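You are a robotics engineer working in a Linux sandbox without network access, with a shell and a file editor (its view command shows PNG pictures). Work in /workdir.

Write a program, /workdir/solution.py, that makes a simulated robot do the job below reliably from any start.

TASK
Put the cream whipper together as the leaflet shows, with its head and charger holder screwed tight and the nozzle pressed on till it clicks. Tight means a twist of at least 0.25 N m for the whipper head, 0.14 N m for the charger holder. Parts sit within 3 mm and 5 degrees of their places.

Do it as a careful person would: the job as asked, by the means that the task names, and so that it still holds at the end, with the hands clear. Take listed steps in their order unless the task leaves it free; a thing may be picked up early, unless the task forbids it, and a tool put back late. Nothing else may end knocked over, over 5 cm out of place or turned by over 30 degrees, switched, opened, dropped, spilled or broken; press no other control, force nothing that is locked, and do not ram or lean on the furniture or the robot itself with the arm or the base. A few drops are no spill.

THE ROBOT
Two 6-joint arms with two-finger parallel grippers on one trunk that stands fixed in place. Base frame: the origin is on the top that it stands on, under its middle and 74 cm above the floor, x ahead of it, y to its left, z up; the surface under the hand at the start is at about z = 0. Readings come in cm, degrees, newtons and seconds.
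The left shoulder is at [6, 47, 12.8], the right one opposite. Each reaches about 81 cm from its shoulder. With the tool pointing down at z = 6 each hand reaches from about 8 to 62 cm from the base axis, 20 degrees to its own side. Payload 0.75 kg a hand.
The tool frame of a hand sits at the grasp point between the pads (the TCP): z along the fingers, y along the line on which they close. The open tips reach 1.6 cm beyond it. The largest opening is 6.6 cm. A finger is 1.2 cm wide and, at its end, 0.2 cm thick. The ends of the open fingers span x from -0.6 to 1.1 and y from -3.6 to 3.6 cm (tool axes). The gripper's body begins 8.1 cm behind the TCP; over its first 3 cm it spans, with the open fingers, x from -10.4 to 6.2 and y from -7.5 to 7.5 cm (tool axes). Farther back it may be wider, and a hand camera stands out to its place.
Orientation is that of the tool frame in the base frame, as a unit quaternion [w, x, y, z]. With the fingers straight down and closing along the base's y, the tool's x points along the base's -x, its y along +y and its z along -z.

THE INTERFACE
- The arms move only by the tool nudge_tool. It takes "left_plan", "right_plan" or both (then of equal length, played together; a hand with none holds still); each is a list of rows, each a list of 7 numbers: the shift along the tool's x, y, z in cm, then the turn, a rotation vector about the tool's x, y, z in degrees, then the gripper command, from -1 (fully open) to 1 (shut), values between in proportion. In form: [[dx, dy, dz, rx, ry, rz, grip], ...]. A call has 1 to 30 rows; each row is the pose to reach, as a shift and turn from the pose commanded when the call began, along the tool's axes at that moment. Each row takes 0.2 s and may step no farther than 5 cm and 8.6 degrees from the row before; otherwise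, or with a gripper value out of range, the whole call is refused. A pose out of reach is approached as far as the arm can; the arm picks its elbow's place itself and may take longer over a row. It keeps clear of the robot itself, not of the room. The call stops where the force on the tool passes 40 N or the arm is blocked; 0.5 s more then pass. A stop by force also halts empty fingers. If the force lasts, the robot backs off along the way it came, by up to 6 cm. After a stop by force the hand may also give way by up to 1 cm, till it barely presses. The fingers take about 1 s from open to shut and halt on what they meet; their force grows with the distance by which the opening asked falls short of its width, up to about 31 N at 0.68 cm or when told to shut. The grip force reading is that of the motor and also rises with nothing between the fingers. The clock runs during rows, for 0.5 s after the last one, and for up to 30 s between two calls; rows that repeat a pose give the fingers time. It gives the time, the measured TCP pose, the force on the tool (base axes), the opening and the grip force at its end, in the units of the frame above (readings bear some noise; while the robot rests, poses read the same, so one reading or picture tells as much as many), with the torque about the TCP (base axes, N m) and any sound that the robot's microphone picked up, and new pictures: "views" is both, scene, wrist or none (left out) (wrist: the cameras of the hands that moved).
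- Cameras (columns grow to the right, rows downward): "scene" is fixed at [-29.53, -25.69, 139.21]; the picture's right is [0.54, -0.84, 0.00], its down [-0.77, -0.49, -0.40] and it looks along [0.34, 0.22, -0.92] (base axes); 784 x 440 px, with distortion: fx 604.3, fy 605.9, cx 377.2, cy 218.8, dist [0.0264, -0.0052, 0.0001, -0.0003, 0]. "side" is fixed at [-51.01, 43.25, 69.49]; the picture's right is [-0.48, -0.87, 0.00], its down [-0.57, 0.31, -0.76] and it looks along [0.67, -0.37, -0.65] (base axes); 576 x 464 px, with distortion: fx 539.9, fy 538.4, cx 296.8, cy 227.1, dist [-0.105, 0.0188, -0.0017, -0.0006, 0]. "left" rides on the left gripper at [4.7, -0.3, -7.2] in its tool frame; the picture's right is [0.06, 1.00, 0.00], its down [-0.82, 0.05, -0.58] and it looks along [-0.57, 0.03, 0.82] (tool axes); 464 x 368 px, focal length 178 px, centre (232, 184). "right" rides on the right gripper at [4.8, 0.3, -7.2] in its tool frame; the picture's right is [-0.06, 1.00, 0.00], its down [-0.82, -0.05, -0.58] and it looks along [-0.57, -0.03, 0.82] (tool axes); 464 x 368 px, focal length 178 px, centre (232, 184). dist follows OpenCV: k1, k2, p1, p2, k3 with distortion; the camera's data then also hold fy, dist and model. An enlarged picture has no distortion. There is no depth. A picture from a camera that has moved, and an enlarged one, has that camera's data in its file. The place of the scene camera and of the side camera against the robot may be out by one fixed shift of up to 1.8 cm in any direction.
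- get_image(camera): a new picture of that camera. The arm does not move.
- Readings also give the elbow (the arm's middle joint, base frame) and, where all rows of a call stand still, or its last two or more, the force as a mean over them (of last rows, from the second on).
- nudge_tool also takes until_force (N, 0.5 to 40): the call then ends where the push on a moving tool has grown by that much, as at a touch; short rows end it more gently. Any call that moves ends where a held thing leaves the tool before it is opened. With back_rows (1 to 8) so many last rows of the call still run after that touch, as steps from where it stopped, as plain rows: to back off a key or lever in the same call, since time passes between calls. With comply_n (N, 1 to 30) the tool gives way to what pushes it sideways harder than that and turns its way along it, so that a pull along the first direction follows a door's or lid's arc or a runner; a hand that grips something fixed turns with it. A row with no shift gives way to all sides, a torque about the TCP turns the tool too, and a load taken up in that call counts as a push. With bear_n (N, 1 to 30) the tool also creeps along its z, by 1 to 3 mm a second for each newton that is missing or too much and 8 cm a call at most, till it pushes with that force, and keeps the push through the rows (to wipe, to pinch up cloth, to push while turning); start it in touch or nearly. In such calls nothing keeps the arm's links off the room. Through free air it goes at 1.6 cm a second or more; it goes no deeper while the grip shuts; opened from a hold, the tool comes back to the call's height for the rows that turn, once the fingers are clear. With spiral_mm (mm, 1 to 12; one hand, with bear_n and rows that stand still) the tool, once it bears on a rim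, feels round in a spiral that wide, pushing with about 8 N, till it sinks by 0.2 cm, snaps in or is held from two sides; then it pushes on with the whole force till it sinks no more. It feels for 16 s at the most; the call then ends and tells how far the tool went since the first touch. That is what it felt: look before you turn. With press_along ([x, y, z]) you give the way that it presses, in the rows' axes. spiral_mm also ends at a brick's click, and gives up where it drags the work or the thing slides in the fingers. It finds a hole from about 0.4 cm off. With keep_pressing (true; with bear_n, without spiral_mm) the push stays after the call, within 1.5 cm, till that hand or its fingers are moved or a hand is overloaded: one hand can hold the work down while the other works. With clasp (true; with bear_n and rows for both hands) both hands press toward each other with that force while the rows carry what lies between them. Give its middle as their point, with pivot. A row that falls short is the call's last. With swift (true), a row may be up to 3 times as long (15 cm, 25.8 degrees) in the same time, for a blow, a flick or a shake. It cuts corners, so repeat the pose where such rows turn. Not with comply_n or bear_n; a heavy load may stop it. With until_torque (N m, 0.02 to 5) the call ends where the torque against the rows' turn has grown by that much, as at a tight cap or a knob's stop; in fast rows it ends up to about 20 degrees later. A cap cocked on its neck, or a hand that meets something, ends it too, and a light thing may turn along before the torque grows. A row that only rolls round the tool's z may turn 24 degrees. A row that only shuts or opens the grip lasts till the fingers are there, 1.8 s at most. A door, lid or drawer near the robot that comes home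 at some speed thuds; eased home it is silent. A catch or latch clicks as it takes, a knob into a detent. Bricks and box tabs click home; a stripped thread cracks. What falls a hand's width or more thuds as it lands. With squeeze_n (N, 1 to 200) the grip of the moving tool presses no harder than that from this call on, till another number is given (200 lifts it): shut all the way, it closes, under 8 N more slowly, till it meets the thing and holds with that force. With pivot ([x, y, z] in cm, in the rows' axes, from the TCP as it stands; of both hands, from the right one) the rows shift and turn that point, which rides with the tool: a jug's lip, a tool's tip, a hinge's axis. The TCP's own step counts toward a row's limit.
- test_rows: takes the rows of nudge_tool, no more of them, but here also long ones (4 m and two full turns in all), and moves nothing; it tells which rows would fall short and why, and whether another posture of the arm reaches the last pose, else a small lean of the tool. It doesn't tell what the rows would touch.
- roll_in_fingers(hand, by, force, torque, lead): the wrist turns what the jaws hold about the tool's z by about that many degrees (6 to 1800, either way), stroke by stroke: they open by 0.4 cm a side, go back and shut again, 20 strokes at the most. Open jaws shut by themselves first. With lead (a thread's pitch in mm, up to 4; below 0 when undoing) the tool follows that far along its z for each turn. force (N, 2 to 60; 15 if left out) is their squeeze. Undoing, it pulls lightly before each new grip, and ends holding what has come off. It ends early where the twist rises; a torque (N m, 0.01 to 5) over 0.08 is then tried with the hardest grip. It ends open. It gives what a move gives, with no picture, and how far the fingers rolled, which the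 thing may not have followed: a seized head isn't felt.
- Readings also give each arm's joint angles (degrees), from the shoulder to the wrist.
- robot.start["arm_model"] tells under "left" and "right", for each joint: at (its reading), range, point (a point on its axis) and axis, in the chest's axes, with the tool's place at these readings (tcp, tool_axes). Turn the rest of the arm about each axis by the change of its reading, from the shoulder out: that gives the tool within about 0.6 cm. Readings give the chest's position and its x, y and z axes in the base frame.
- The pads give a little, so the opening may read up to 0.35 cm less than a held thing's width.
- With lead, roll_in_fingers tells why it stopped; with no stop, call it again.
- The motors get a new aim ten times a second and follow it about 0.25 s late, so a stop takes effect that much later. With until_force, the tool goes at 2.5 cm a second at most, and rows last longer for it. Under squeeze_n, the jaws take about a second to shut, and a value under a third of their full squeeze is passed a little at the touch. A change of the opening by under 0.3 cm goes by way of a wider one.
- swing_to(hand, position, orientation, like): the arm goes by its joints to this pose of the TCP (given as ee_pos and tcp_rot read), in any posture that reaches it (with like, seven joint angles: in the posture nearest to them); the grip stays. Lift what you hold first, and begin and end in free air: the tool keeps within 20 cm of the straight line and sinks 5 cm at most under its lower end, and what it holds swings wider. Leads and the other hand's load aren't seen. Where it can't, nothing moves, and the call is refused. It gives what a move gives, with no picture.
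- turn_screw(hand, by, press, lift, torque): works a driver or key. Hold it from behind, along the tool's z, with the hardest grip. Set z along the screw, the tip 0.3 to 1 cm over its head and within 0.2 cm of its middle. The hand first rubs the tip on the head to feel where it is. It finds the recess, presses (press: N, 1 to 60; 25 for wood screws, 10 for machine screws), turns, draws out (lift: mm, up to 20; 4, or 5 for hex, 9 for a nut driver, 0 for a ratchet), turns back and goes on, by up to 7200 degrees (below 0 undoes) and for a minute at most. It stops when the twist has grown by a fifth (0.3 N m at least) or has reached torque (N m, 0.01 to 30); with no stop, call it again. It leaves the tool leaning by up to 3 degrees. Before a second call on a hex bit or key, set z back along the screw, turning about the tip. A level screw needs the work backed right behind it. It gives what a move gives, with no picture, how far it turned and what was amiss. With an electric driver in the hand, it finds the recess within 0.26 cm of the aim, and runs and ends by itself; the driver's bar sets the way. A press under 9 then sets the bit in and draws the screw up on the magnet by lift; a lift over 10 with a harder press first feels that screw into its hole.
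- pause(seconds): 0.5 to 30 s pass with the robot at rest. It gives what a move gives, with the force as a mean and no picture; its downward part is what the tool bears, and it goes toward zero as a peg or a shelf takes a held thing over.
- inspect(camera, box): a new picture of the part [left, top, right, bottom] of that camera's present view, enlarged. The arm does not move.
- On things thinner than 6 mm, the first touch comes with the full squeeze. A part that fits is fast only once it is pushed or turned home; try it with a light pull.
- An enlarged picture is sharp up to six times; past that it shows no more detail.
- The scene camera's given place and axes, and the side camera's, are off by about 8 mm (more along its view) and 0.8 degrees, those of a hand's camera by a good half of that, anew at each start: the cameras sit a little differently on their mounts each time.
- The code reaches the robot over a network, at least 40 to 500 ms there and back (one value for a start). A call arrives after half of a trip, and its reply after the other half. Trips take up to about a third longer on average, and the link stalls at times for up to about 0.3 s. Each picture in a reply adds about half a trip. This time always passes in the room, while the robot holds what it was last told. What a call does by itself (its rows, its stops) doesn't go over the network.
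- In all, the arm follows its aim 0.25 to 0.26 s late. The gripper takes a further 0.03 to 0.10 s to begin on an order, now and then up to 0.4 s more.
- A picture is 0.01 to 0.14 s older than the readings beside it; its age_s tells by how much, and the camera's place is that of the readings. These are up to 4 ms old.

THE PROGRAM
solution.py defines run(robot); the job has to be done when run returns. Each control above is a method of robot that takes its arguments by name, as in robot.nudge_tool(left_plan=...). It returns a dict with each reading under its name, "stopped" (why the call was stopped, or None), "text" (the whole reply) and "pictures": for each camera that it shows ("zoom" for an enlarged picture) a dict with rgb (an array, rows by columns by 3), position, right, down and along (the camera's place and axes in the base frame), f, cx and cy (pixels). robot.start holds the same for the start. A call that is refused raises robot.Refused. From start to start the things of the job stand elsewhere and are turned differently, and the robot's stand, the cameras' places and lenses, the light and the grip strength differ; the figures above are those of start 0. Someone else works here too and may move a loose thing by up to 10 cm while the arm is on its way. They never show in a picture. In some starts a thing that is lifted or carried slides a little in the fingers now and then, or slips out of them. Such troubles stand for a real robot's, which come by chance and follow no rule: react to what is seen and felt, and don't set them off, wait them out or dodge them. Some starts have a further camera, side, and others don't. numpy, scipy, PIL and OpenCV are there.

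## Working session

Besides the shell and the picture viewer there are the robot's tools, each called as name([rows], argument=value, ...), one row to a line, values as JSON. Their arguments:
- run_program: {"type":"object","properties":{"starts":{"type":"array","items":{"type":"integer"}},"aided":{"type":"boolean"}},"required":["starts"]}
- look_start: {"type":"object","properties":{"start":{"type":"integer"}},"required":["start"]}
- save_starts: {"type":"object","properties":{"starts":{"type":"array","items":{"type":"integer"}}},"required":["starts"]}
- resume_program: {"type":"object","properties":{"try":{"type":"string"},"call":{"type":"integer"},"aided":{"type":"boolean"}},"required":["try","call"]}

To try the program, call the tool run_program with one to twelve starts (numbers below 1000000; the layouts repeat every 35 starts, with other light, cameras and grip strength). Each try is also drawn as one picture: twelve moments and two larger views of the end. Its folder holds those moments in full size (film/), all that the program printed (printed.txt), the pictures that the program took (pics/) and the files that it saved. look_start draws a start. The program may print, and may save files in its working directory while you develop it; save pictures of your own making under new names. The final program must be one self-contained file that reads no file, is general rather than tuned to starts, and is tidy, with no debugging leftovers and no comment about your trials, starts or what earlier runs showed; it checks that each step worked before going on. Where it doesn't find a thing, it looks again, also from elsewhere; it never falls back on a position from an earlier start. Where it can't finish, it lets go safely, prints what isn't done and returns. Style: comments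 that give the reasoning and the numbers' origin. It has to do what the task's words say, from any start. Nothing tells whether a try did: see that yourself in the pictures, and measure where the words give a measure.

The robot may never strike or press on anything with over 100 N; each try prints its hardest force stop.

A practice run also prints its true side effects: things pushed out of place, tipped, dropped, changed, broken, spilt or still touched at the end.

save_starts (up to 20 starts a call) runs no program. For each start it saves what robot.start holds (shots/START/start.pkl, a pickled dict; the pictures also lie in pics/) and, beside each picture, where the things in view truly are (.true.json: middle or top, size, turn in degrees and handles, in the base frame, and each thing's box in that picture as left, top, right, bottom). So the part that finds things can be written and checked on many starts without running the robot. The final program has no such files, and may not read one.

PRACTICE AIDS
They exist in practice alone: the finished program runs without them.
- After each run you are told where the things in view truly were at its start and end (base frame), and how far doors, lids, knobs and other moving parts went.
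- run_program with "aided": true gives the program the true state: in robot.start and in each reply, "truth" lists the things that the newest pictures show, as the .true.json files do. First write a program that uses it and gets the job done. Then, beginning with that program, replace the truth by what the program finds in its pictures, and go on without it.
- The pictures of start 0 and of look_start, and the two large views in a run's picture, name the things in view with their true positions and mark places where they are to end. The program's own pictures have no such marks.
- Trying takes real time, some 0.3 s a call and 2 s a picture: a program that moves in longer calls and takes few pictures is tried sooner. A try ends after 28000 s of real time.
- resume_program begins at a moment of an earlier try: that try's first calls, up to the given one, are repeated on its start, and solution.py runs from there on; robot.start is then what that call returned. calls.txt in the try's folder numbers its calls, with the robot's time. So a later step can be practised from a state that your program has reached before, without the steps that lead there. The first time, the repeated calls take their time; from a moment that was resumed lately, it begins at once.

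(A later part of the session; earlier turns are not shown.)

```bash
cd /workdir && cat src/f_arm.py src/g_find.py
```

```text
# ---------------------------------------------------------------- moving an arm

OPEN = 6.6
# Friction holds a joint until its aim leads by this much (degrees); measured by creeping each joint to and fro.
PLAY = vec(0.17, 0.55, 0.35, 0.15, 0.17, 0.15)
STIFFNESS = vec(0.75, 3.0, 4.0, 0.17, 0.65, 0.18)  # N m per degree, from force readings against the joints' lag
SWEEP = vec(1.2, 1.0, 0.85, 0.4, 0.4, 0.25)  # the most that any bit of the arm moves, in cm per degree of each joint
PARK = vec(0, -19, 91, 0, 109, 0)  # drawn in, pointing ahead, hand down and above everything on the table
READY = vec(0, -19, 91, 0, -35, 0)  # the same with the wrist bent up, as it is for a grip from the side

# The arm as balls (x, y, z, radius), laid over pictures of it: a finger, the hand's rails, camera, motor and wrist.
FINGER_BALLS = np.array([(0.33, 0.15, 1.2, 0.65), (0.1, 0.45, 0, 1.0), (-0.1, 0.9, -1.6, 1.5), (0, 1.5, -3.6, 2.2),
                         (-0.2, 2.2, -6.3, 2.8)])
HAND_BALLS = np.array([*[(x, y, -9.9, 2.1) for x in (-1.9, 1.5) for y in (-5.9, -2, 2, 5.9)],
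                       (4.9, 0, -8.4, 1.9), (3.8, 0, -11, 1.8), (-5.2, 0, -11.3, 2.6), (-9, -1.1, -12, 3.3),
                       (-9, 1.1, -12, 3.3), (0, 0, -13.5, 3.3), (0, 0, -17.5, 3.8)])
FOREARM_BALLS = np.array([(0, 5), (0.17, 5), (0.35, 3.8), (0.53, 3.8), (0.7, 4.5), (0.87, 5.5), (1, 5.5)])  # share, radius
UPPER_BALLS = np.array([(0.2, 3.5), (0.4, 3), (0.6, 3), (0.8, 3.5), (1, 5.5)])


class Mishap(Exception):
    """Something did not go as it should; the job takes stock and tries again."""


def line(start, end, step=3.0, degrees=7.0):
    """Poses along the straight way, without the start."""
    shift, rotation = end.p - start.p, turn_of(end.R @ start.R.T)
    n = int(max(1, np.ceil(norm(shift) / step), np.ceil(norm(rotation) / degrees)))
    return [start.moved(shift * i / n, rotation * i / n) for i in range(1, n + 1)]


def backed(tool, distance):
    return tool @ Pose((0, 0, -distance))


def home(angles):
    """The rest posture with the wrist bent the same way."""
    return PARK if angles[4] > 0 else READY


def bent(angles, like):
    """Whether the wrist is bent the same way, and enough so that its two rolls can be told apart."""
    return angles[4] * np.sign(like[4]) > 12


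class Arm:
    """Takes true tool poses and commands ahead of them by each joint's play and sag, which it learns as it goes."""

    def __init__(self, robot, side, survey):
        self.robot, self.side, self.survey = robot, side, survey
        self.signs = vec(-1, 1, 1, -1, 1, -1) if side == "left" else np.ones(6)
        self.read(robot.start)
        self.aim = self.angles.copy()  # the joint angles last commanded; rows are given from their pose
        self.sag = np.zeros(6)
        self.grip = 1 - 2 * min(self.width, OPEN) / OPEN
        self.load = self.hold = None  # the name of what it carries, and that thing's pose in the tool frame
        self.firm = True  # whether the load sits well enough to be worked with

    def read(self, reply):
        self.reply = reply
        self.angles = np.delete(reply[self.side + "_joint angles"], 2) * self.signs
        w, x, y, z = reply[self.side + "_tcp_rot"]
        self.refine(Pose(reply[self.side + "_ee_pos"], Rotation.from_quat([x, y, z, w]).as_matrix()))
        self.width, self.twist = reply[self.side + "_gripper_width"], reply[self.side + "_wrist_torque"][2]

    def refine(self, reading):
        """The tool's pose is read more finely than the joints."""
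        self.reading, exact = reading, joints(self.side, reading, self.angles)
        if exact is not None and np.abs(exact - self.angles).max() < 2:
            self.angles = exact

    @property
    def tool(self):
        return self.survey.tool(self.side, self.angles)

    def balls(self, angles, opening):
        """Rows (x, y, z, radius): the fingers' ten come first, the upper arm's five last."""
        a, foot = angles + self.survey[self.side, "joints"], self.survey[self.side, "foot"]
        elbow, wrist, tool = links(self.side, a)
        fingers = [on_finger(FINGER_BALLS[:, :3], opening, side) for side in (-1, 1)]
        upper = (spin(a[0]) @ pitch(a[1]))[:, 2] * UPPER[2]
        centres = np.r_[tool(np.concatenate([*fingers, HAND_BALLS[:, :3]])), wrist + FOREARM_BALLS[:, :1] * (elbow - wrist),
                        SHOULDER[self.side] + UPPER_BALLS[:, :1] * upper]
        radii = [rows[:, -1] for rows in (FINGER_BALLS, FINGER_BALLS, HAND_BALLS, FOREARM_BALLS, UPPER_BALLS)]
        return np.c_[centres + foot, np.concatenate(radii)]

    def solve(self, poses, like=None):
        """Joint readings for a run of tool poses, or None where one is out of reach."""
        path, a = [], self.angles if like is None else like
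        for pose in poses:
            a = self.survey.angles(self.side, pose, a)
            if a is None or (a < LOWEST).any() or (a > HIGHEST).any():
                return None
            path.append(a)
        return path

    def call(self, control, **arguments):
        try:
            self.read(getattr(self.robot, control)(**arguments))
        except self.robot.Refused as refusal:
            raise Mishap(f"the {self.side} arm's move was refused ({refusal})") from None
        if self.reply["stopped"]:  # the robot now aims at where it is
            self.aim, self.sag = self.angles.copy(), np.zeros(6)
            if "left the tool" in self.reply["stopped"]:
                self.load = None
            if "amount asked" not in self.reply["stopped"]:
                raise Mishap(f"the {self.side} arm stopped ({self.reply['stopped']})")
        return not self.reply["stopped"]

    def leap(self, angles):
        """The robot's own move by the joints, which unlike rows can pass a straight wrist."""
        pose = links(self.side, angles)[2]
        x, y, z, w = Rotation.from_matrix(pose.R).as_quat().tolist()
        self.call("swing_to", hand=self.side, position=pose.p.tolist(), orientation=[w, x, y, z],
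                  like=np.insert(angles * self.signs, 2, 0).tolist())
        self.aim, self.sag = angles.copy(), np.zeros(6)

    def flip(self):
        """From one rest posture to the other. The robot now and then finds no way, less often if the leap is short."""
        rest = READY if home(self.angles) is PARK else PARK
        self.swing([np.r_[rest[:4], -25 * np.sign(rest[4]), 0]])
        for bend in (25, 20, 30, 35):
            if home(self.angles) is not rest:
                with suppress(Mishap):
                    self.leap(np.r_[rest[:4], bend * np.sign(rest[4]), 0])
        if home(self.angles) is not rest:
            raise Mishap(f"the {self.side} wrist would not bend the other way")
        self.swing([rest])

    def steps(self, a, b):
        """Joint angles from a to b that lie within a row's limits (5 cm, 8.6 degrees) of one another."""
        move = links(self.side, a)[2].inv() @ links(self.side, b)[2]
        if norm(move.p) < 4.9 and norm(turn_of(move.R)) < 8.45:
            return [b]
        return self.steps(a, (a + b) / 2) + self.steps((a + b) / 2, b)

    def send(self, aims, **options):
        """Command these joint angles, in as many rows and calls as their limits need. False: a stop asked for came."""
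        steps = [step for a, b in zip([self.aim, *aims], aims) for step in self.steps(a, b)]
        while steps:
            start, rows = links(self.side, self.aim)[2].inv(), []
            while steps and len(rows) < 30:
                move = start @ links(self.side, steps[0])[2]
                if norm(turn_of(move.R)) > 170:  # a rotation vector can't tell more than half a turn
                    break
                rows.append([*move.p.tolist(), *turn_of(move.R).tolist(), float(self.grip)])
                self.aim = steps.pop(0)
            if not self.call("nudge_tool", **{self.side + "_plan": rows}, **options):
                return False
            if "out of reach" in self.reply["text"] or np.abs(self.aim - self.angles).max() > 12:
                self.leap(self.angles)  # so that the robot's aim is known again
                raise Mishap(f"the {self.side} arm did not follow")
        return True

    def follow(self, path, push=None, rest=0, touching=False, **options):
        """Go through these joint readings; push is a force (N, base axes) to exert on whatever is there."""
        if path is None:
            raise Mishap(f"a pose is out of the {self.side} arm's reach")
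        before = last = self.angles
        lead, aims = np.zeros(6), []
        for a in path:
            moving = np.abs(a - last) > 0.07
            lead, last = np.where(moving, PLAY * np.sign(a - last), lead), np.where(moving, a, last)
            aims.append(a + lead + self.sag + self.yielding(a, push))
        done = self.send(aims + aims[-1:] * rest, **options)
        if done and push is None and not touching:
            lag = self.aim - self.angles
            told = np.where(lead != 0, lag - lead, np.clip(self.sag, lag - PLAY, lag + PLAY))
            # Each landing scatters by 0.1 degrees, so after a short move only a part of the miss is sag.
            self.sag += np.clip(0.45 + norm(self.angles - before) / 40, 0, 1) * np.clip(told - self.sag, -1.5, 1.5)
        return done

    def yielding(self, a, force):
        """By how much the joints give under a force at the tool."""
        if force is None:
            return np.zeros(6)
        points, axes = hinges(self.side, a)
        return np.cross(axes, links(self.side, a)[2].p - points) @ force / 100 / STIFFNESS

    def go(self, pose, step=2.0, within=None, **options):
        """Straight to a pose, step cm a row; with within (cm), correct until the readings say that it is that near."""
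        self.follow(self.solve(line(self.tool, pose, step)), **options)
        for _ in range(7 if within else 0):
            before = self.miss(pose)
            if before < within:
                return
            self.follow(self.solve([pose]))
            if self.miss(pose) > max(1.2, 0.8 * before):
                break
        if within and self.miss(pose) > max(within, 0.5):  # friction alone leaves less
            raise Mishap(f"something holds the {self.side} hand back")

    def miss(self, pose):
        off = pose.inv() @ self.tool
        return max(norm(off.p), 0.15 * norm(turn_of(off.R)))

    def swing(self, stops):
        """By the joints from stop to stop, easing in and out so that no corner is cut and a load isn't jolted."""
        path, last = [], self.angles
        for stop in stops:
            n = int(max(norm((stop - last) * SWEEP) / (2.2 if self.load else 3), np.abs(stop - last).max() / 6)) + 2
            path += [last + (stop - last) * (1 - np.cos(np.pi * i / n)) / 2 for i in range(1, n + 1)]
            last = stop
        self.follow(path, rest=1)

    def back_off(self):
        """Draw the fingers back from between things, as far as the arm can."""
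        far = next((d for d in (6, 5, 4, 3) if self.solve([backed(self.tool, d)])), 0)
        self.go(backed(self.tool, far) if far else self.tool.moved(5 * UP), step=1.5)

    def pause(self):
        self.call("pause", seconds=0.5)
        return self

    def open(self, width=OPEN):
        self.grip, self.load = 1 - 2 * min(width, OPEN) / OPEN, None
        self.send([self.aim])

    def shut(self):
        self.grip = 1
        self.send([self.aim] * 2)


class Room:
    """The solids that one arm has to keep clear of, and ways between them."""

    def __init__(self, arm, solids):
        self.arm, self.solids = arm, [(solid, pose.inv()) for solid, pose in solids]

    def body(self, angles, opening, loaded):
        balls = self.arm.balls(angles, opening)[:-5]
        if loaded:
            shape, place = SHAPES[self.arm.load], self.arm.survey.tool(self.arm.side, angles) @ self.arm.hold
            skin = hoops(*[(shape.radius, z) for z in np.linspace(0, shape.height, int(shape.height / 2) + 2)])
            balls = np.r_[balls, np.c_[place(skin), np.full(len(skin), 0.4)]]
        return balls

    def measure(self, path, opening, loaded=False):
        """For each posture the least distance (cm) to any solid, and the heights of all balls' undersides."""
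        balls = np.array([self.body(a, opening, loaded) for a in path])
        gaps = [(solid.distance(into(balls[..., :3])) - balls[..., 3]).min(1) for solid, into in self.solids]
        return np.min(gaps, 0), balls[..., 2] - balls[..., 3]

    def gap(self, path, opening):
        """The least distance along a path; -1 if it is None or takes more than the fingers within 0.7 cm of the table."""
        if path is None:
            return -1.0
        gaps, bottoms = self.measure(path, opening)
        return gaps.min() if bottoms[:, 10:].min() > 0.7 else -1.0

    def route(self, goal):
        """Joint stops from where the arm is to the goal: the shortest way by a few higher and drawn-in postures."""
        arm, loaded, rest = self.arm, self.arm.load is not None, home(goal)
        nodes = [arm.angles, goal]
        for a in nodes[:2]:
            tool = arm.survey.tool(arm.side, a)
            for pose in (tool.moved(7 * UP), tool.moved(15 * UP), backed(tool, 10)):
                nodes += arm.solve([pose], a) or []
            nodes += [rest + (a[0], 0, 0, 0, 0, roll) for roll in (a[5], 0)]
            nodes += [a + (0, -lift, 0, 0, lift * (rest is PARK), 0) for lift in (12, 25)]
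        nodes += [rest + (a[0], 0, 0, 0, 0, b[5]) for a, b in ((arm.angles, goal), (goal, arm.angles))]
        nodes = nodes[:2] + [a for a in nodes[2:] if (a > LOWEST).all() and (a < HIGHEST).all() and bent(a, rest)]
        ends, bottoms = self.measure(nodes[:2], arm.width, loaded)
        floor = min(15, bottoms.min()) - 1  # 14 cm is above anything that someone may have put in the way

        def free(a, b, growth):  # 2 cm covers sag and trailing; less will do near an end that is itself closer
            path = np.linspace(a, b, int(norm((b - a) * SWEEP) / 1.5) + 3)
            gaps, bottoms = self.measure(path, arm.width, loaded)
            need = ends - 0.3 + growth * np.linalg.norm((path[:, None] - nodes[:2]) * SWEEP, axis=2)
            return bottoms.min() > floor and (gaps > np.minimum(2, need.min(1))).all()

        for growth in (0.15, 0):
            queue, reached = [(0.0, [0])], set()
            while queue:
                length, way = heapq.heappop(queue)
                if way[-1] in reached or len(way) > 1 and not free(nodes[way[-2]], nodes[way[-1]], growth):
                    continue
                if way[-1] == 1:
                    return [nodes[i] for i in way[1:]]
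                reached.add(way[-1])
                for i in set(range(len(nodes))) - reached:
                    heapq.heappush(queue, (length + 5 + norm((nodes[i] - nodes[way[-1]]) * SWEEP), way + [i]))
        raise Mishap(f"the {arm.side} arm has no free way")


# ---------------------------------------------------------------- finding things in a picture

SPOTS = grid(np.arange(-22, 48, 0.5), np.arange(-50, 50, 0.5))


def standing(view, name, spots, others=(), count=3):
    """Fits of a thing standing on the likeliest of the spots, best first; score joins colour and outline."""
    shape, fits = SHAPES[name], []
    spots = spots[view.inside(view.pixels(spots + shape.middle)) & ((spots - view.pose.p) @ view.pose.axis > 1)]
    if not len(spots):
        return fits
    match = colour_match(view, shape, spots)
    keep = match > 0.2
    for solid, pose in view.covers:
        keep[keep] = ~solid.hides(pose.inv()(spots[keep] + shape.middle), pose.inv()(view.pose.p))
    spots, match = spots[keep], match[keep]
    for i in peaks(spots, match, 2.0, 0.5 * match.max(initial=0), count):
        pose, reach = Pose(spots[i]), 0.6 * view.scale(spots[i] + shape.middle) + 1
        if not shape.round:
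            pose = best_yaw(view, shape, pose, reach, others)
        found = fit(view, shape, pose, [0.6, 0.6, 0.15, 0.5, 0.5, 8], reach, others)
        found.match = match[i]
        found.score = found.merit * match[i] * min(1, found.shown / 0.6)
        fits.append(found)
    return sorted(fits, key=lambda found: -found.score)


def best_yaw(view, shape, pose, reach, others=()):
    def merit(yaw):
        outline = Outline(view, shape, Pose(pose.p, spin(yaw)), others, spacing=2.5)
        return outline.best_shift(reach, max(0.8, reach / 6))[1] if len(outline) > 8 else 0

    return Pose(pose.p, spin(max(range(0, 360, 12), key=merit)))


def slid_in_hand(view, shape, hold):
    """The best fit of a held part that may have slid down between the pads and swivelled there (tool frame)."""
    guesses = [Pose(PAD, pitch(swivel)) @ Pose(-PAD) @ hold @ Pose(-slide * UP)
               for slide in np.arange(0, shape.height - hold.inv()(PAD)[2] + 0.1, 0.45) for swivel in range(-24, 25, 12)]
    fits = [fit(view, shape, pose, [0.15, 0.05, 0.25, 0.5, 5, 4], 0.3 * view.scale(pose(shape.middle)), origin=pose.inv()(PAD))
            for pose in guesses]
    return max(fits, key=lambda found: found.all_round, default=None)


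def find_leaflet(view):
    """It stands beyond the parts, facing the robot, or behind the post, facing the same way as the robot."""
    best, pose = 0, None
    for yaw in (*range(-117, -60, 3), *range(63, 120, 3)):
        spots = grid(np.arange(28, 56) if yaw < 0 else np.arange(-36, -10), np.arange(-28, 29))
        match = colour_match(view, LEAFLET, spots, yaw)
        if match.max() > best:
            best, pose = match.max(), Pose(spots[match.argmax()], spin(yaw))
    if pose is None:
        return None
    found = fit(view, LEAFLET, pose, [1, 1, 0.1, 0.2, 0.2, 3], 1.5 * view.scale(pose.p))
    found.match = best
    found.score = best * found.merit
    return found


def find_table(view):
    """The table as a solid: the convex hull of all that has its colour, apart from specks."""
    bare = view.sample(view.tint("table"), SPOTS[:, None]).reshape(len(np.unique(SPOTS[:, 0])), -1) > 0.5
    labels, _ = ndimage.label(ndimage.binary_opening(bare, np.ones((5, 5))))
    areas = np.bincount(labels.ravel())
    spots = SPOTS[((labels > 0) & (areas[labels] > 0.2 * areas[1:].max(initial=0))).ravel()]
    return Hull(np.r_[spots - 50 * UP, spots + 50 * UP]) if len(spots) > 2000 else None
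```

```bash
cd /workdir && cat src/h_eyes.py src/i_plan.py
```

```text
# ---------------------------------------------------------------- keeping track of the things

class Eyes:
    """Where everything is. Each picture checks the things in it, and looks for those that have gone missing."""

    def __init__(self, robot, survey, arms):
        self.robot, self.survey, self.arms = robot, survey, arms
        self.marks = {}  # the things whose place is known, with their landmarks
        self.built = {"bottle": 0.0}  # the parts of the whipper so far, with the heights of their feet
        self.leaflet = self.table = None
        pictures = robot.start["pictures"]
        self.fixed = [name for name in ("scene", "side") if name in pictures]
        for name in self.fixed:
            survey.add_camera(name, View(pictures[name]).given)
        for side, arm in arms.items():
            survey.add_camera(side, arm.reading.inv() @ View(pictures[side]).given)
        for side in arms:
            self.sight_fingers(self.view(side, pictures[side]))
        self.overview(self.view("scene", pictures["scene"]))

    def pose(self, name):
        if name not in self.marks:
            raise Mishap(f"the {name} is not where it was")
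        return self.survey.mark(self.marks[name])

    def things(self):
        return {name: self.pose(name) for name in self.marks}

    def expect(self, name, pose, spread=20.0, rise=0.003):
        """From now on the thing is taken to be at this pose, give or take spread sideways and rise in height."""
        self.marks[name] = self.survey.add_mark(pose, spread, rise)

    def loosen(self):
        """The whipper may have been nudged."""
        for name in self.showing():
            self.expect(name, Pose((*self.pose(name).p[:2], self.built[name]), self.pose(name).R), 0.25)

    def add(self, name, pose):
        """A part has been put on the whipper."""
        self.built[name] = pose.p[2]
        self.expect(name, pose, 0.15)
        for hidden in self.built.keys() - self.showing():
            self.marks.pop(hidden, None)

    def remove(self, name):
        """A part is not on the whipper after all."""
        del self.built[name]
        self.marks.pop(name, None)
        for part in self.showing() if "bottle" in self.marks else ():
            if part not in self.marks:
                self.expect(part, self.pose(SEATS[part].on) @ Pose((*SEATS[part].at, SEATS[part].rest)), 0.15)

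    def showing(self):
        """The whipper's parts but for the gasket under the head and the charger in the holder."""
        return [name for name in self.built if dict(gasket="head", charger="holder").get(name) not in self.built]

    @property
    def top(self):
        """The whipper's uppermost large part, by which it is found."""
        return [name for name in self.built if name in ("bottle", "gasket", "head")][-1]

    def lost(self):
        held = [arm.load for arm in self.arms.values()]
        return [name for name in SHAPES if name not in self.marks and name not in held
                and (name not in self.built or name == self.top)]

    def solids(self, things):
        solids = [(HULLS[name], pose) for name, pose in things.items()] + [(hull, Pose()) for hull in FIXED]
        if "head" in things:
            solids.append((HULLS["lever"], things["head"]))
        return solids + ([(HULLS["leaflet"], self.leaflet.pose)] if self.leaflet else [])

    def view(self, camera, picture):
        view = View(picture)
        view.name, view.angles = camera, None
        if camera in self.arms:
            self.arms[camera].refine(view.given @ self.survey.mounts[camera].inv())
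            view.angles = self.arms[camera].angles.copy()
        return self.dress(view)

    def dress(self, view):
        """The picture with its camera's pose as now estimated, and with what stands in its way."""
        view = copy.copy(view)
        view.pose, view.covers = self.survey.camera(view.name, view.angles), self.solids({})
        for side, arm in self.arms.items():
            if side == view.name:
                view.covers += [(hull, arm.tool) for hull in finger_hulls(arm.width)]
            else:
                view.covers.append((Balls(arm.balls(arm.angles, arm.width) * (1, 1, 1, 0.85)), Pose()))
            if arm.load:
                view.covers.append((SHAPES[arm.load], arm.tool @ arm.hold))
        return view

    def take(self, camera):
        return self.view(camera, self.robot.get_image(camera=camera)["pictures"][camera])

    def zoom(self, view, point):
        """An enlargement at about 14 pixels per cm around a point."""
        size = vec(view.w, view.h) * view.scale(point) / 14
        corner = np.clip(view.pixels(point) - size / 2, 0, vec(view.w, view.h) - size)
        reply = self.robot.inspect(camera=view.name, box=[int(v) for v in (*corner, *(corner + size))])
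        return self.view(view.name, reply["pictures"]["zoom"])

    def sight_fingers(self, view):
        arm = self.arms[view.name]
        view.covers = []
        found = fit(view, finger_edges(arm.width), arm.tool, [0.6] * 3 + [0.4] * 3, 1.3 * view.scale(arm.tool.p),
                    depths=np.arange(-2.1, 2.2, 0.3))
        if found.merit > 0.3:
            self.survey.absorb({"fingers": found})

    def others(self, view, name):
        """The other things, as far as they could hide some of this one."""
        sight = unit(view.pose.p - self.pose(name).p) if name in self.marks else None
        return [(SHAPES[other], self.pose(other)) for other in self.marks if other != name and
                (sight is None or norm(np.cross(self.pose(other).p - self.pose(name).p, sight)) < 17)]

    def search(self, view, name):
        """Fits of a thing on any spot that no other thing takes up."""
        family = self.built if name in self.built else [name]
        rest = {other: pose for other, pose in self.things().items() if other not in family}
        spots = SPOTS
        for solid, pose in self.solids(rest):
            spots = spots[solid.distance(pose.inv()(spots + 0.5 * UP)) > 0.6 * SHAPES[name].radius]
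        return standing(view, name, spots + self.built.get(name, 0) * UP, [(SHAPES[other], rest[other]) for other in rest])

    def confirm(self, view, name):
        """A fit of the thing near its known place, False if it should show there but doesn't, None if it is hidden."""
        shape, pose, others = SHAPES[name], self.pose(name), self.others(view, name)
        outline = Outline(view, shape, pose, others)
        shown, doubt = len(outline) / outline.total, self.survey.doubt(view, pose(shape.middle), self.marks[name])
        if shown < 0.3:
            return None
        if doubt < 0.45:
            loose, reach = [doubt + 0.1] * 3 + [0.5, 0.5, 4], 3 * doubt * view.scale(pose.p) + 2
            found = fit(view, shape, pose, loose, reach, others)
            if name == "head" and found.merit < 0.55:  # its rim fits however it is turned
                turned = fit(view, shape, best_yaw(view, shape, found.pose, 3, others), loose, reach, others)
                found = turned if turned.merit > found.merit + 0.05 else found
            if found.merit > 0.28 and found.shown > 0.3:
                return found
        else:
            around = np.arange(-3 * doubt, 3 * doubt + 0.5, 0.5)
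            fits = standing(view, name, pose.p + grid(around, around), others, 2)
            if fits and fits[0].score > SURE[name]:
                return fits[0]
        return False if shown > 0.7 else None

    def update(self, view):
        """Use a picture; returns the fits of the things seen in it."""
        answers = {name: self.confirm(view, name) for name in self.marks}
        seen = {name: found for name, found in answers.items() if found}
        odd = self.survey.absorb({self.marks[name]: found for name, found in seen.items()})
        view = self.dress(view)
        for name in SHAPES:
            doubted = answers.get(name) is False or self.marks.get(name) in odd
            if doubted:
                seen.pop(name, None)
            if not (name in self.lost() or doubted and (name not in self.built or name == self.top)):
                continue
            fits = self.search(view, name)
            if fits and fits[0].score > SURE[name]:
                seen[name] = fits[0]
                self.moved(name, fits[0])
            elif doubted and self.gone(view, name):
                print(f"the {name} has gone from its place")
                for part in self.built if name in self.built else [name]:
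                    self.marks.pop(part, None)
        return seen

    def gone(self, view, name):
        """Whether there is nothing but table where the thing should show."""
        shape, pose = SHAPES[name], self.pose(name)
        sure = self.survey.doubt(view, pose(shape.middle), self.marks[name]) < 0.5
        return sure and np.nanmean(view.sample(view.tint("table"), pose(shape.colour[1])[None])) > 0.85

    def pin(self, name, found):
        """Let one sighting alone say where a thing is. That cancels the arm's flex in the posture it was taken in."""
        self.expect(name, Pose((*found.pose.p[:2], self.built.get(name, 0)), spin(found.pose.yaw)))
        self.survey.absorb({self.marks[name]: found})

    def moved(self, name, found):
        if name in self.marks and norm(found.pose.p - self.pose(name).p) > 1:
            print(f"the {name} has moved by {norm(found.pose.p - self.pose(name).p):.1f} cm")
        self.pin(name, found)
        for part in self.showing() if name in self.built else ():
            if part != name:
                at = SEATS[part].at if part in SEATS else MID
                self.expect(part, self.pose(name) @ Pose((*at, self.built[part] - self.built[name])), 0.15)

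    def overview(self, view):
        """Use a picture of a fixed camera, which also shows the leaflet and how far the table goes."""
        view.covers = [cover for cover in view.covers if cover[0] is not HULLS["leaflet"]]
        found = find_leaflet(view)
        if found and found.match > 0.6 and (not self.leaflet or found.score > 0.8 * self.leaflet.score):
            self.leaflet = found
        if view.name == "scene":
            self.table = find_table(view)
        self.update(self.dress(view))

    def scan(self):
        """Look at the table with the fixed cameras, enlarging what might be a missing thing."""
        for camera in self.fixed:
            view = self.take(camera)
            self.overview(view)
            for name in self.lost():
                for found in self.search(view, name):
                    if name in self.lost() and found.match > 0.35:
                        self.update(self.zoom(view, found.pose(SHAPES[name].middle)))
            if self.leaflet and not self.lost():
                break

    def look(self, arm):
        """Use a picture of a hand's camera: first for what it holds, then for what stands around."""
        view = self.take(arm.side)
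        if arm.load:
            self.in_hand(arm, view)
        return self.update(self.dress(view))

    def sight(self, arm, name):
        """Look, and place a thing by this picture; returns its fit."""
        found = self.look(arm).get(name)
        if not found:
            raise Mishap(f"the {name} does not show where it should")
        self.pin(name, found)
        return found

    def sight_flank(self, arm):
        """Place the bottle by its two sides, as the hand sees them that is about to grip it."""
        view, pose = self.take(arm.side), self.pose("bottle")
        found = fit(view, FLANK, pose, [0.5, 0.5, 0.02, 0.3, 0.3, 1], 1.5 * view.scale(pose(FLANK.middle)), depths=(-1, -0.5, 0, 0.5, 1))
        if found.merit < 0.3 or self.survey.absorb({self.marks["bottle"]: found}):
            raise Mishap("the bottle does not show where it should")
        self.pin("bottle", found)
        return found

    def in_hand(self, arm, view):
        """Measure how the load sits.

        One picture can hardly tell a small slide from a small swivel, so the part counts as gripped unless a clearly
        different pose fits clearly better.
        """
        name, shape, close = arm.load, SHAPES[arm.load], copy.copy(view)
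        close.pose, close.covers = self.survey.mount(arm.side), [(hull, Pose()) for hull in finger_hulls(arm.width)]
        if arm.width < 0.5 * GRIPS[name].width:
            raise Mishap(f"the {name} has slipped out of the fingers")
        found = fit(close, shape, arm.hold, [0.12, 0.05, 0.03, 0.3, 0.3, 2], 0.2 * close.scale(arm.hold(shape.middle)),
                    origin=arm.hold.inv()(PAD))
        slid = found.all_round < 0.25 and slid_in_hand(close, shape, arm.hold)
        if slid and slid.all_round > max(0.33, 2 * found.all_round):
            print(f"the {name} has slid by {slid.pose.inv()(PAD)[2] - found.pose.inv()(PAD)[2]:.1f} cm and swivelled by "
                  f"{angle_between(slid.pose.axis, found.pose.axis):.0f} degrees in the fingers")
            found = slid
        arm.hold = found.pose
        if found.merit < 0.22 or arm.hold.inv()(PAD)[2] > GRIPS[name].limit:
            arm.firm = False
        return found


# ---------------------------------------------------------------- choosing how to do it

LEANS = (0, 15, -15, 30, -30, 45, -45)
HEADINGS = range(0, 360, 15)
Fetch = namedtuple("Fetch", "cost arm tool hover")


def hand(heading, lean=0):
    """Fingers down and the hand camera looking toward the heading; with lean, the fingers point a little that way."""
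    return spin(heading) @ pitch(180 - lean)


def grasp(name, pose, R):
    """The tool pose, turned as R, that has the pads' middle on the part's axis."""
    grip = GRIPS[name]
    return Pose(pose(grip.height * UP), R) @ Pose((-TIP_X, 0, grip.depth - TIP))


def opening_for(name):
    return min(OPEN, GRIPS[name].width + 2.2)


def misses_lever(tool, head):
    """The lever points along the head's y; from 20 degrees before its x to 60 after, the open fingers pass it."""
    return abs(wrap(bearing(tool.R[:, 1]) - head.yaw - 20, 180)) <= 30


def upright(hold, heading):
    """The tool's orientation, with this heading, at which the part that it holds stands upright."""
    R = between(pitch(180) @ hold.axis, UP) @ pitch(180)
    return spin(heading + 90 - bearing(R[:, 1])) @ R


def carrying(hold, heading, foot, aside=0.0):
    """The tool pose that has the part upright with its foot at a point, or that far beyond it along the heading."""
    R = upright(hold, heading)
    return Pose(foot + aside * spin(heading)[:, 0] - R @ hold.p, R)


def seat_point(name, things, z):
    return things[SEATS[name].on]((*SEATS[name].at, z))


def stance(bottle, heading):
    """The way to a side grip: down before the bottle, then in. The hand's motor is on top, its camera underneath.

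    The tips pass the axis by 0.8 cm only, as the fingers' roots are too narrow for the bottle.
    """
    return [Pose(bottle.p + spin(heading) @ vec(-back, 0, z), spin(heading) @ pitch(95))
            for back, z in ((10, 20), (9, 13), (7, 7.5), (0.8, 7.5))]


def without(things, *names):
    return {name: pose for name, pose in things.items() if name not in names}


class Planner:
    """Geometry only: which arm takes a part and how, and where the whipper is built. things maps names to poses."""

    def __init__(self, arms, eyes):
        self.arms, self.eyes = arms, eyes

    def other(self, arm):
        return next(other for other in self.arms.values() if other is not arm)

    def room(self, arm, things, beside=None):
        """beside: the other arm's joint angles, if not its present ones."""
        other = self.other(arm)
        return Room(arm, self.eyes.solids(things) + [(Balls(other.balls(other.angles if beside is None else beside, OPEN)), Pose())])

    @staticmethod
    def cost(room, poses, opening, least=0.5, like=PARK):
        """Low for a run of poses that is well clear of everything and far from the joints' limits; inf if it can't be."""
        path = room.arm.solve(poses, like)
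        if path is None or not all(a[2] > 30 and abs(a[5]) < 165 and bent(a, like) for a in path):
            return np.inf  # an elbow within 20 degrees of straight has 1 cm of reach left
        gap = room.gap(path, opening)
        strain = abs(path[0][5]) / 240 + abs(path[0][3]) / 120 + max(0, 25 - min(abs(a[4]) for a in path)) / 10
        return np.inf if gap < least else 1.2 * max(0.0, least + 1.3 - gap) + strain

    def takings(self, arm, name, things, lean, beside):
        """The ways to take a part at one lean, best first. The hand comes from above the bottle's height if it can."""
        room, pose, ways = self.room(arm, without(things, name), beside), things[name], []
        for heading in HEADINGS:
            tool = grasp(name, pose, hand(heading, lean))
            if name == "head" and not misses_lever(tool, pose):
                continue
            for extra, height in ((0, 16), (0.5, 10)):
                rise = max(height - GRIPS[name].height, 10 if name == "bottle" else 5)
                hover = rise / np.cos(np.radians(lean))
                cost = self.cost(room, [tool.moved(rise * UP), *[backed(tool, f * hover) for f in (1, 0.6, 0.3, 0)],
                                        tool.moved(rise / 2 * UP)], opening_for(name))
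                if cost < np.inf:
                    ways.append(Fetch(cost + extra + (lean / 28) ** 2, arm, tool, hover))
                    break
        return sorted(ways, key=lambda way: way.cost)

    def setting(self, arm, name, hold, things, beside=None, spot=None):
        """(cost, heading) of the best way to put a held part on the whipper, or on a spot of the table."""
        room = self.room(arm, things if spot is not None else without(things, "gasket", "charger", *["bottle"] * (name in ("gasket", "head"))), beside)

        def way(heading):
            if spot is not None:
                poses = [carrying(hold, heading, spot + z * UP) for z in (10, 5, 0)]
            else:
                seat = SEATS[name]
                poses = [carrying(hold, heading, seat_point(name, things, z), aside)
                         for z, aside in ((seat.over + 3, seat.aside), (seat.over + 1, 0), (seat.rest, 0))]
            return self.cost(room, poses + [backed(poses[-1], 6)], opening_for(name)), heading

        return min(way(heading) for heading in HEADINGS)

    def fetch(self, name, things, arms, beside=PARK, spot=None):
        """The best way for one of these arms to take a part and set it down, or None."""
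        best = Fetch(np.inf, None, None, None)
        for lean in LEANS:
            for arm in arms if (lean / 28) ** 2 < best.cost else ():
                for way in self.takings(arm, name, things, lean, beside)[:1]:
                    if way.cost < best.cost:
                        cost, _ = self.setting(arm, name, way.tool.inv() @ things[name], without(things, name), beside, spot)
                        best = min(best, way._replace(cost=way.cost + cost), key=lambda way: way.cost)
        return best if best.arm else None

    def screwing(self, worker, things):
        """The cost for this arm of turning parts on the bottle: 300 degrees of roll at the head's and holder's heights."""
        bottle = things["bottle"].p
        outward = bearing(bottle - SHOULDER[worker.side])
        poses = [Pose(bottle + spin(outward) @ vec(out, 0, z), hand(outward + way * turned))
                 for out, z, way in ((0, 14, 1), (1.4, 26.5, -1)) for turned in range(-150, 151, 50)]
        return self.cost(self.room(worker, without(things, "bottle", *SEATS), PARK), poses, OPEN, 1.5)

    def steadying(self, helper, things, beside=None):
        """(cost, heading) of the best side grip on the bottle."""
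        room, bottle = self.room(helper, without(things, *self.eyes.built), beside), things["bottle"]
        straight = bearing(bottle.p - SHOULDER[helper.side])
        return min((self.cost(room, stance(bottle, straight + off), OPEN, 1.0, READY) + abs(off) / 60, straight + off)
                   for off in range(-70, 71, 10))

    def free_spots(self, things, apart):
        """Spots of the table that lie this far from all things and 8 cm from its edge."""
        spots = grid(np.arange(2, 36, 2), np.arange(-26, 27, 2))
        for solid, pose in self.eyes.solids(things):
            spots = spots[solid.distance(pose.inv()(spots + 0.5 * UP)) > apart]
        return spots[self.eyes.table.distance(spots) < -8] if self.eyes.table else spots

    def effort(self, worker, things):
        """The cost of the rest of the job, with the bottle where it is in things and this arm doing the turning."""
        helper = self.other(worker)
        total = self.screwing(worker, things)
        if total < np.inf:
            total += self.steadying(helper, without(things, "gasket", "head"), PARK)[0]
        head = Pose(things["bottle"].p + 12 * UP, spin(bearing(things["bottle"].p - SHOULDER[worker.side])))
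        for name in SEATS:
            if total == np.inf or name in self.eyes.built:
                continue
            way = self.fetch(name, things, [worker] if name == "nozzle" else [worker, helper])
            if way:
                total += way.cost + 0.5 * (way.arm is helper)
            else:  # it has to be handed over by way of the table, where the charger is hard to stand up
                able = any(self.takings(arm, name, things, lean, PARK) for lean in LEANS for arm in (worker, helper))
                total += (6 if name == "charger" else 3) if able else np.inf
            things = without(things, name)
            if name in ("head", "holder"):
                things[name] = head if name == "head" else things["head"] @ Pose((*INLET, SEATS[name].rest))
        return total

    def site(self, things):
        """(worker, spot): the arm that turns the parts, and where the bottle should stand (None: where it is)."""
        choices = [(self.effort(arm, things), arm, None) for arm in self.arms.values()]
        if "head" not in self.eyes.built:
            rest = without(things, *self.eyes.built)

            def guess(arm, spot):  # best at 40 cm from the shoulder, with the parts in reach and room all round
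                shared = norm(spot - SHOULDER[self.other(arm).side]) < 60
                far = sum(0.8 if shared and name != "nozzle" else 2 for name in rest
                          if name in SEATS and norm(rest[name].p - SHOULDER[arm.side]) > 62)
                near = min(norm(pose.p - spot) for pose in rest.values())
                return abs(norm(spot - SHOULDER[arm.side]) - 42) / 5 + far + max(0, 12 - near) / 2

            ranked = sorted(((arm, spot) for arm in self.arms.values() for spot in self.free_spots(rest, 5)),
                            key=lambda choice: guess(*choice))
            tried = []
            for arm, spot in ranked:
                if len(tried) == 7 or min(choice[0] for choice in choices) < 6:
                    break
                there = dict(rest, bottle=Pose(spot))
                if any(arm is other and norm(spot - place) < 4 for other, place in tried) or self.screwing(arm, there) > 1.5:
                    continue
                cost = self.effort(arm, there)
                way = cost < np.inf and self.fetch("bottle", dict(rest, bottle=things["bottle"]), self.arms.values(), spot=spot)
                if way:
                    tried.append((arm, spot))
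                    choices.append((cost + way.cost + 3, arm, spot))
        cost, arm, spot = min(choices, key=lambda choice: choice[0])
        if cost == np.inf:
            raise Mishap("there is no place to build the whipper")
        return arm, spot

    def handover(self, name, things, worker):
        """(way, spot): how the other arm can stand a part where this one can take it on."""
        giver, rest = self.other(worker), without(things, name)

        def guess(spot):
            return (max(norm(spot - SHOULDER[side]) for side in SHOULDER) / 3
                    + max(0, 14 - norm(spot - things["bottle"].p)) + max(0, 10 - min(norm(pose.p - spot) for pose in rest.values())))

        choices = []
        for spot in sorted(self.free_spots(rest, 3.5), key=guess)[:24:2]:
            onward = self.fetch(name, dict(rest, **{name: Pose(spot, things[name].R)}), [worker])
            way = onward and self.fetch(name, things, [giver], spot=spot)
            if way:
                choices.append((way.cost + onward.cost, way, spot))
            if len(choices) == 3:
                break
        if not choices:
            raise Mishap(f"the {name} can't be brought to the whipper")
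        return min(choices, key=lambda choice: choice[0])[1:]
```

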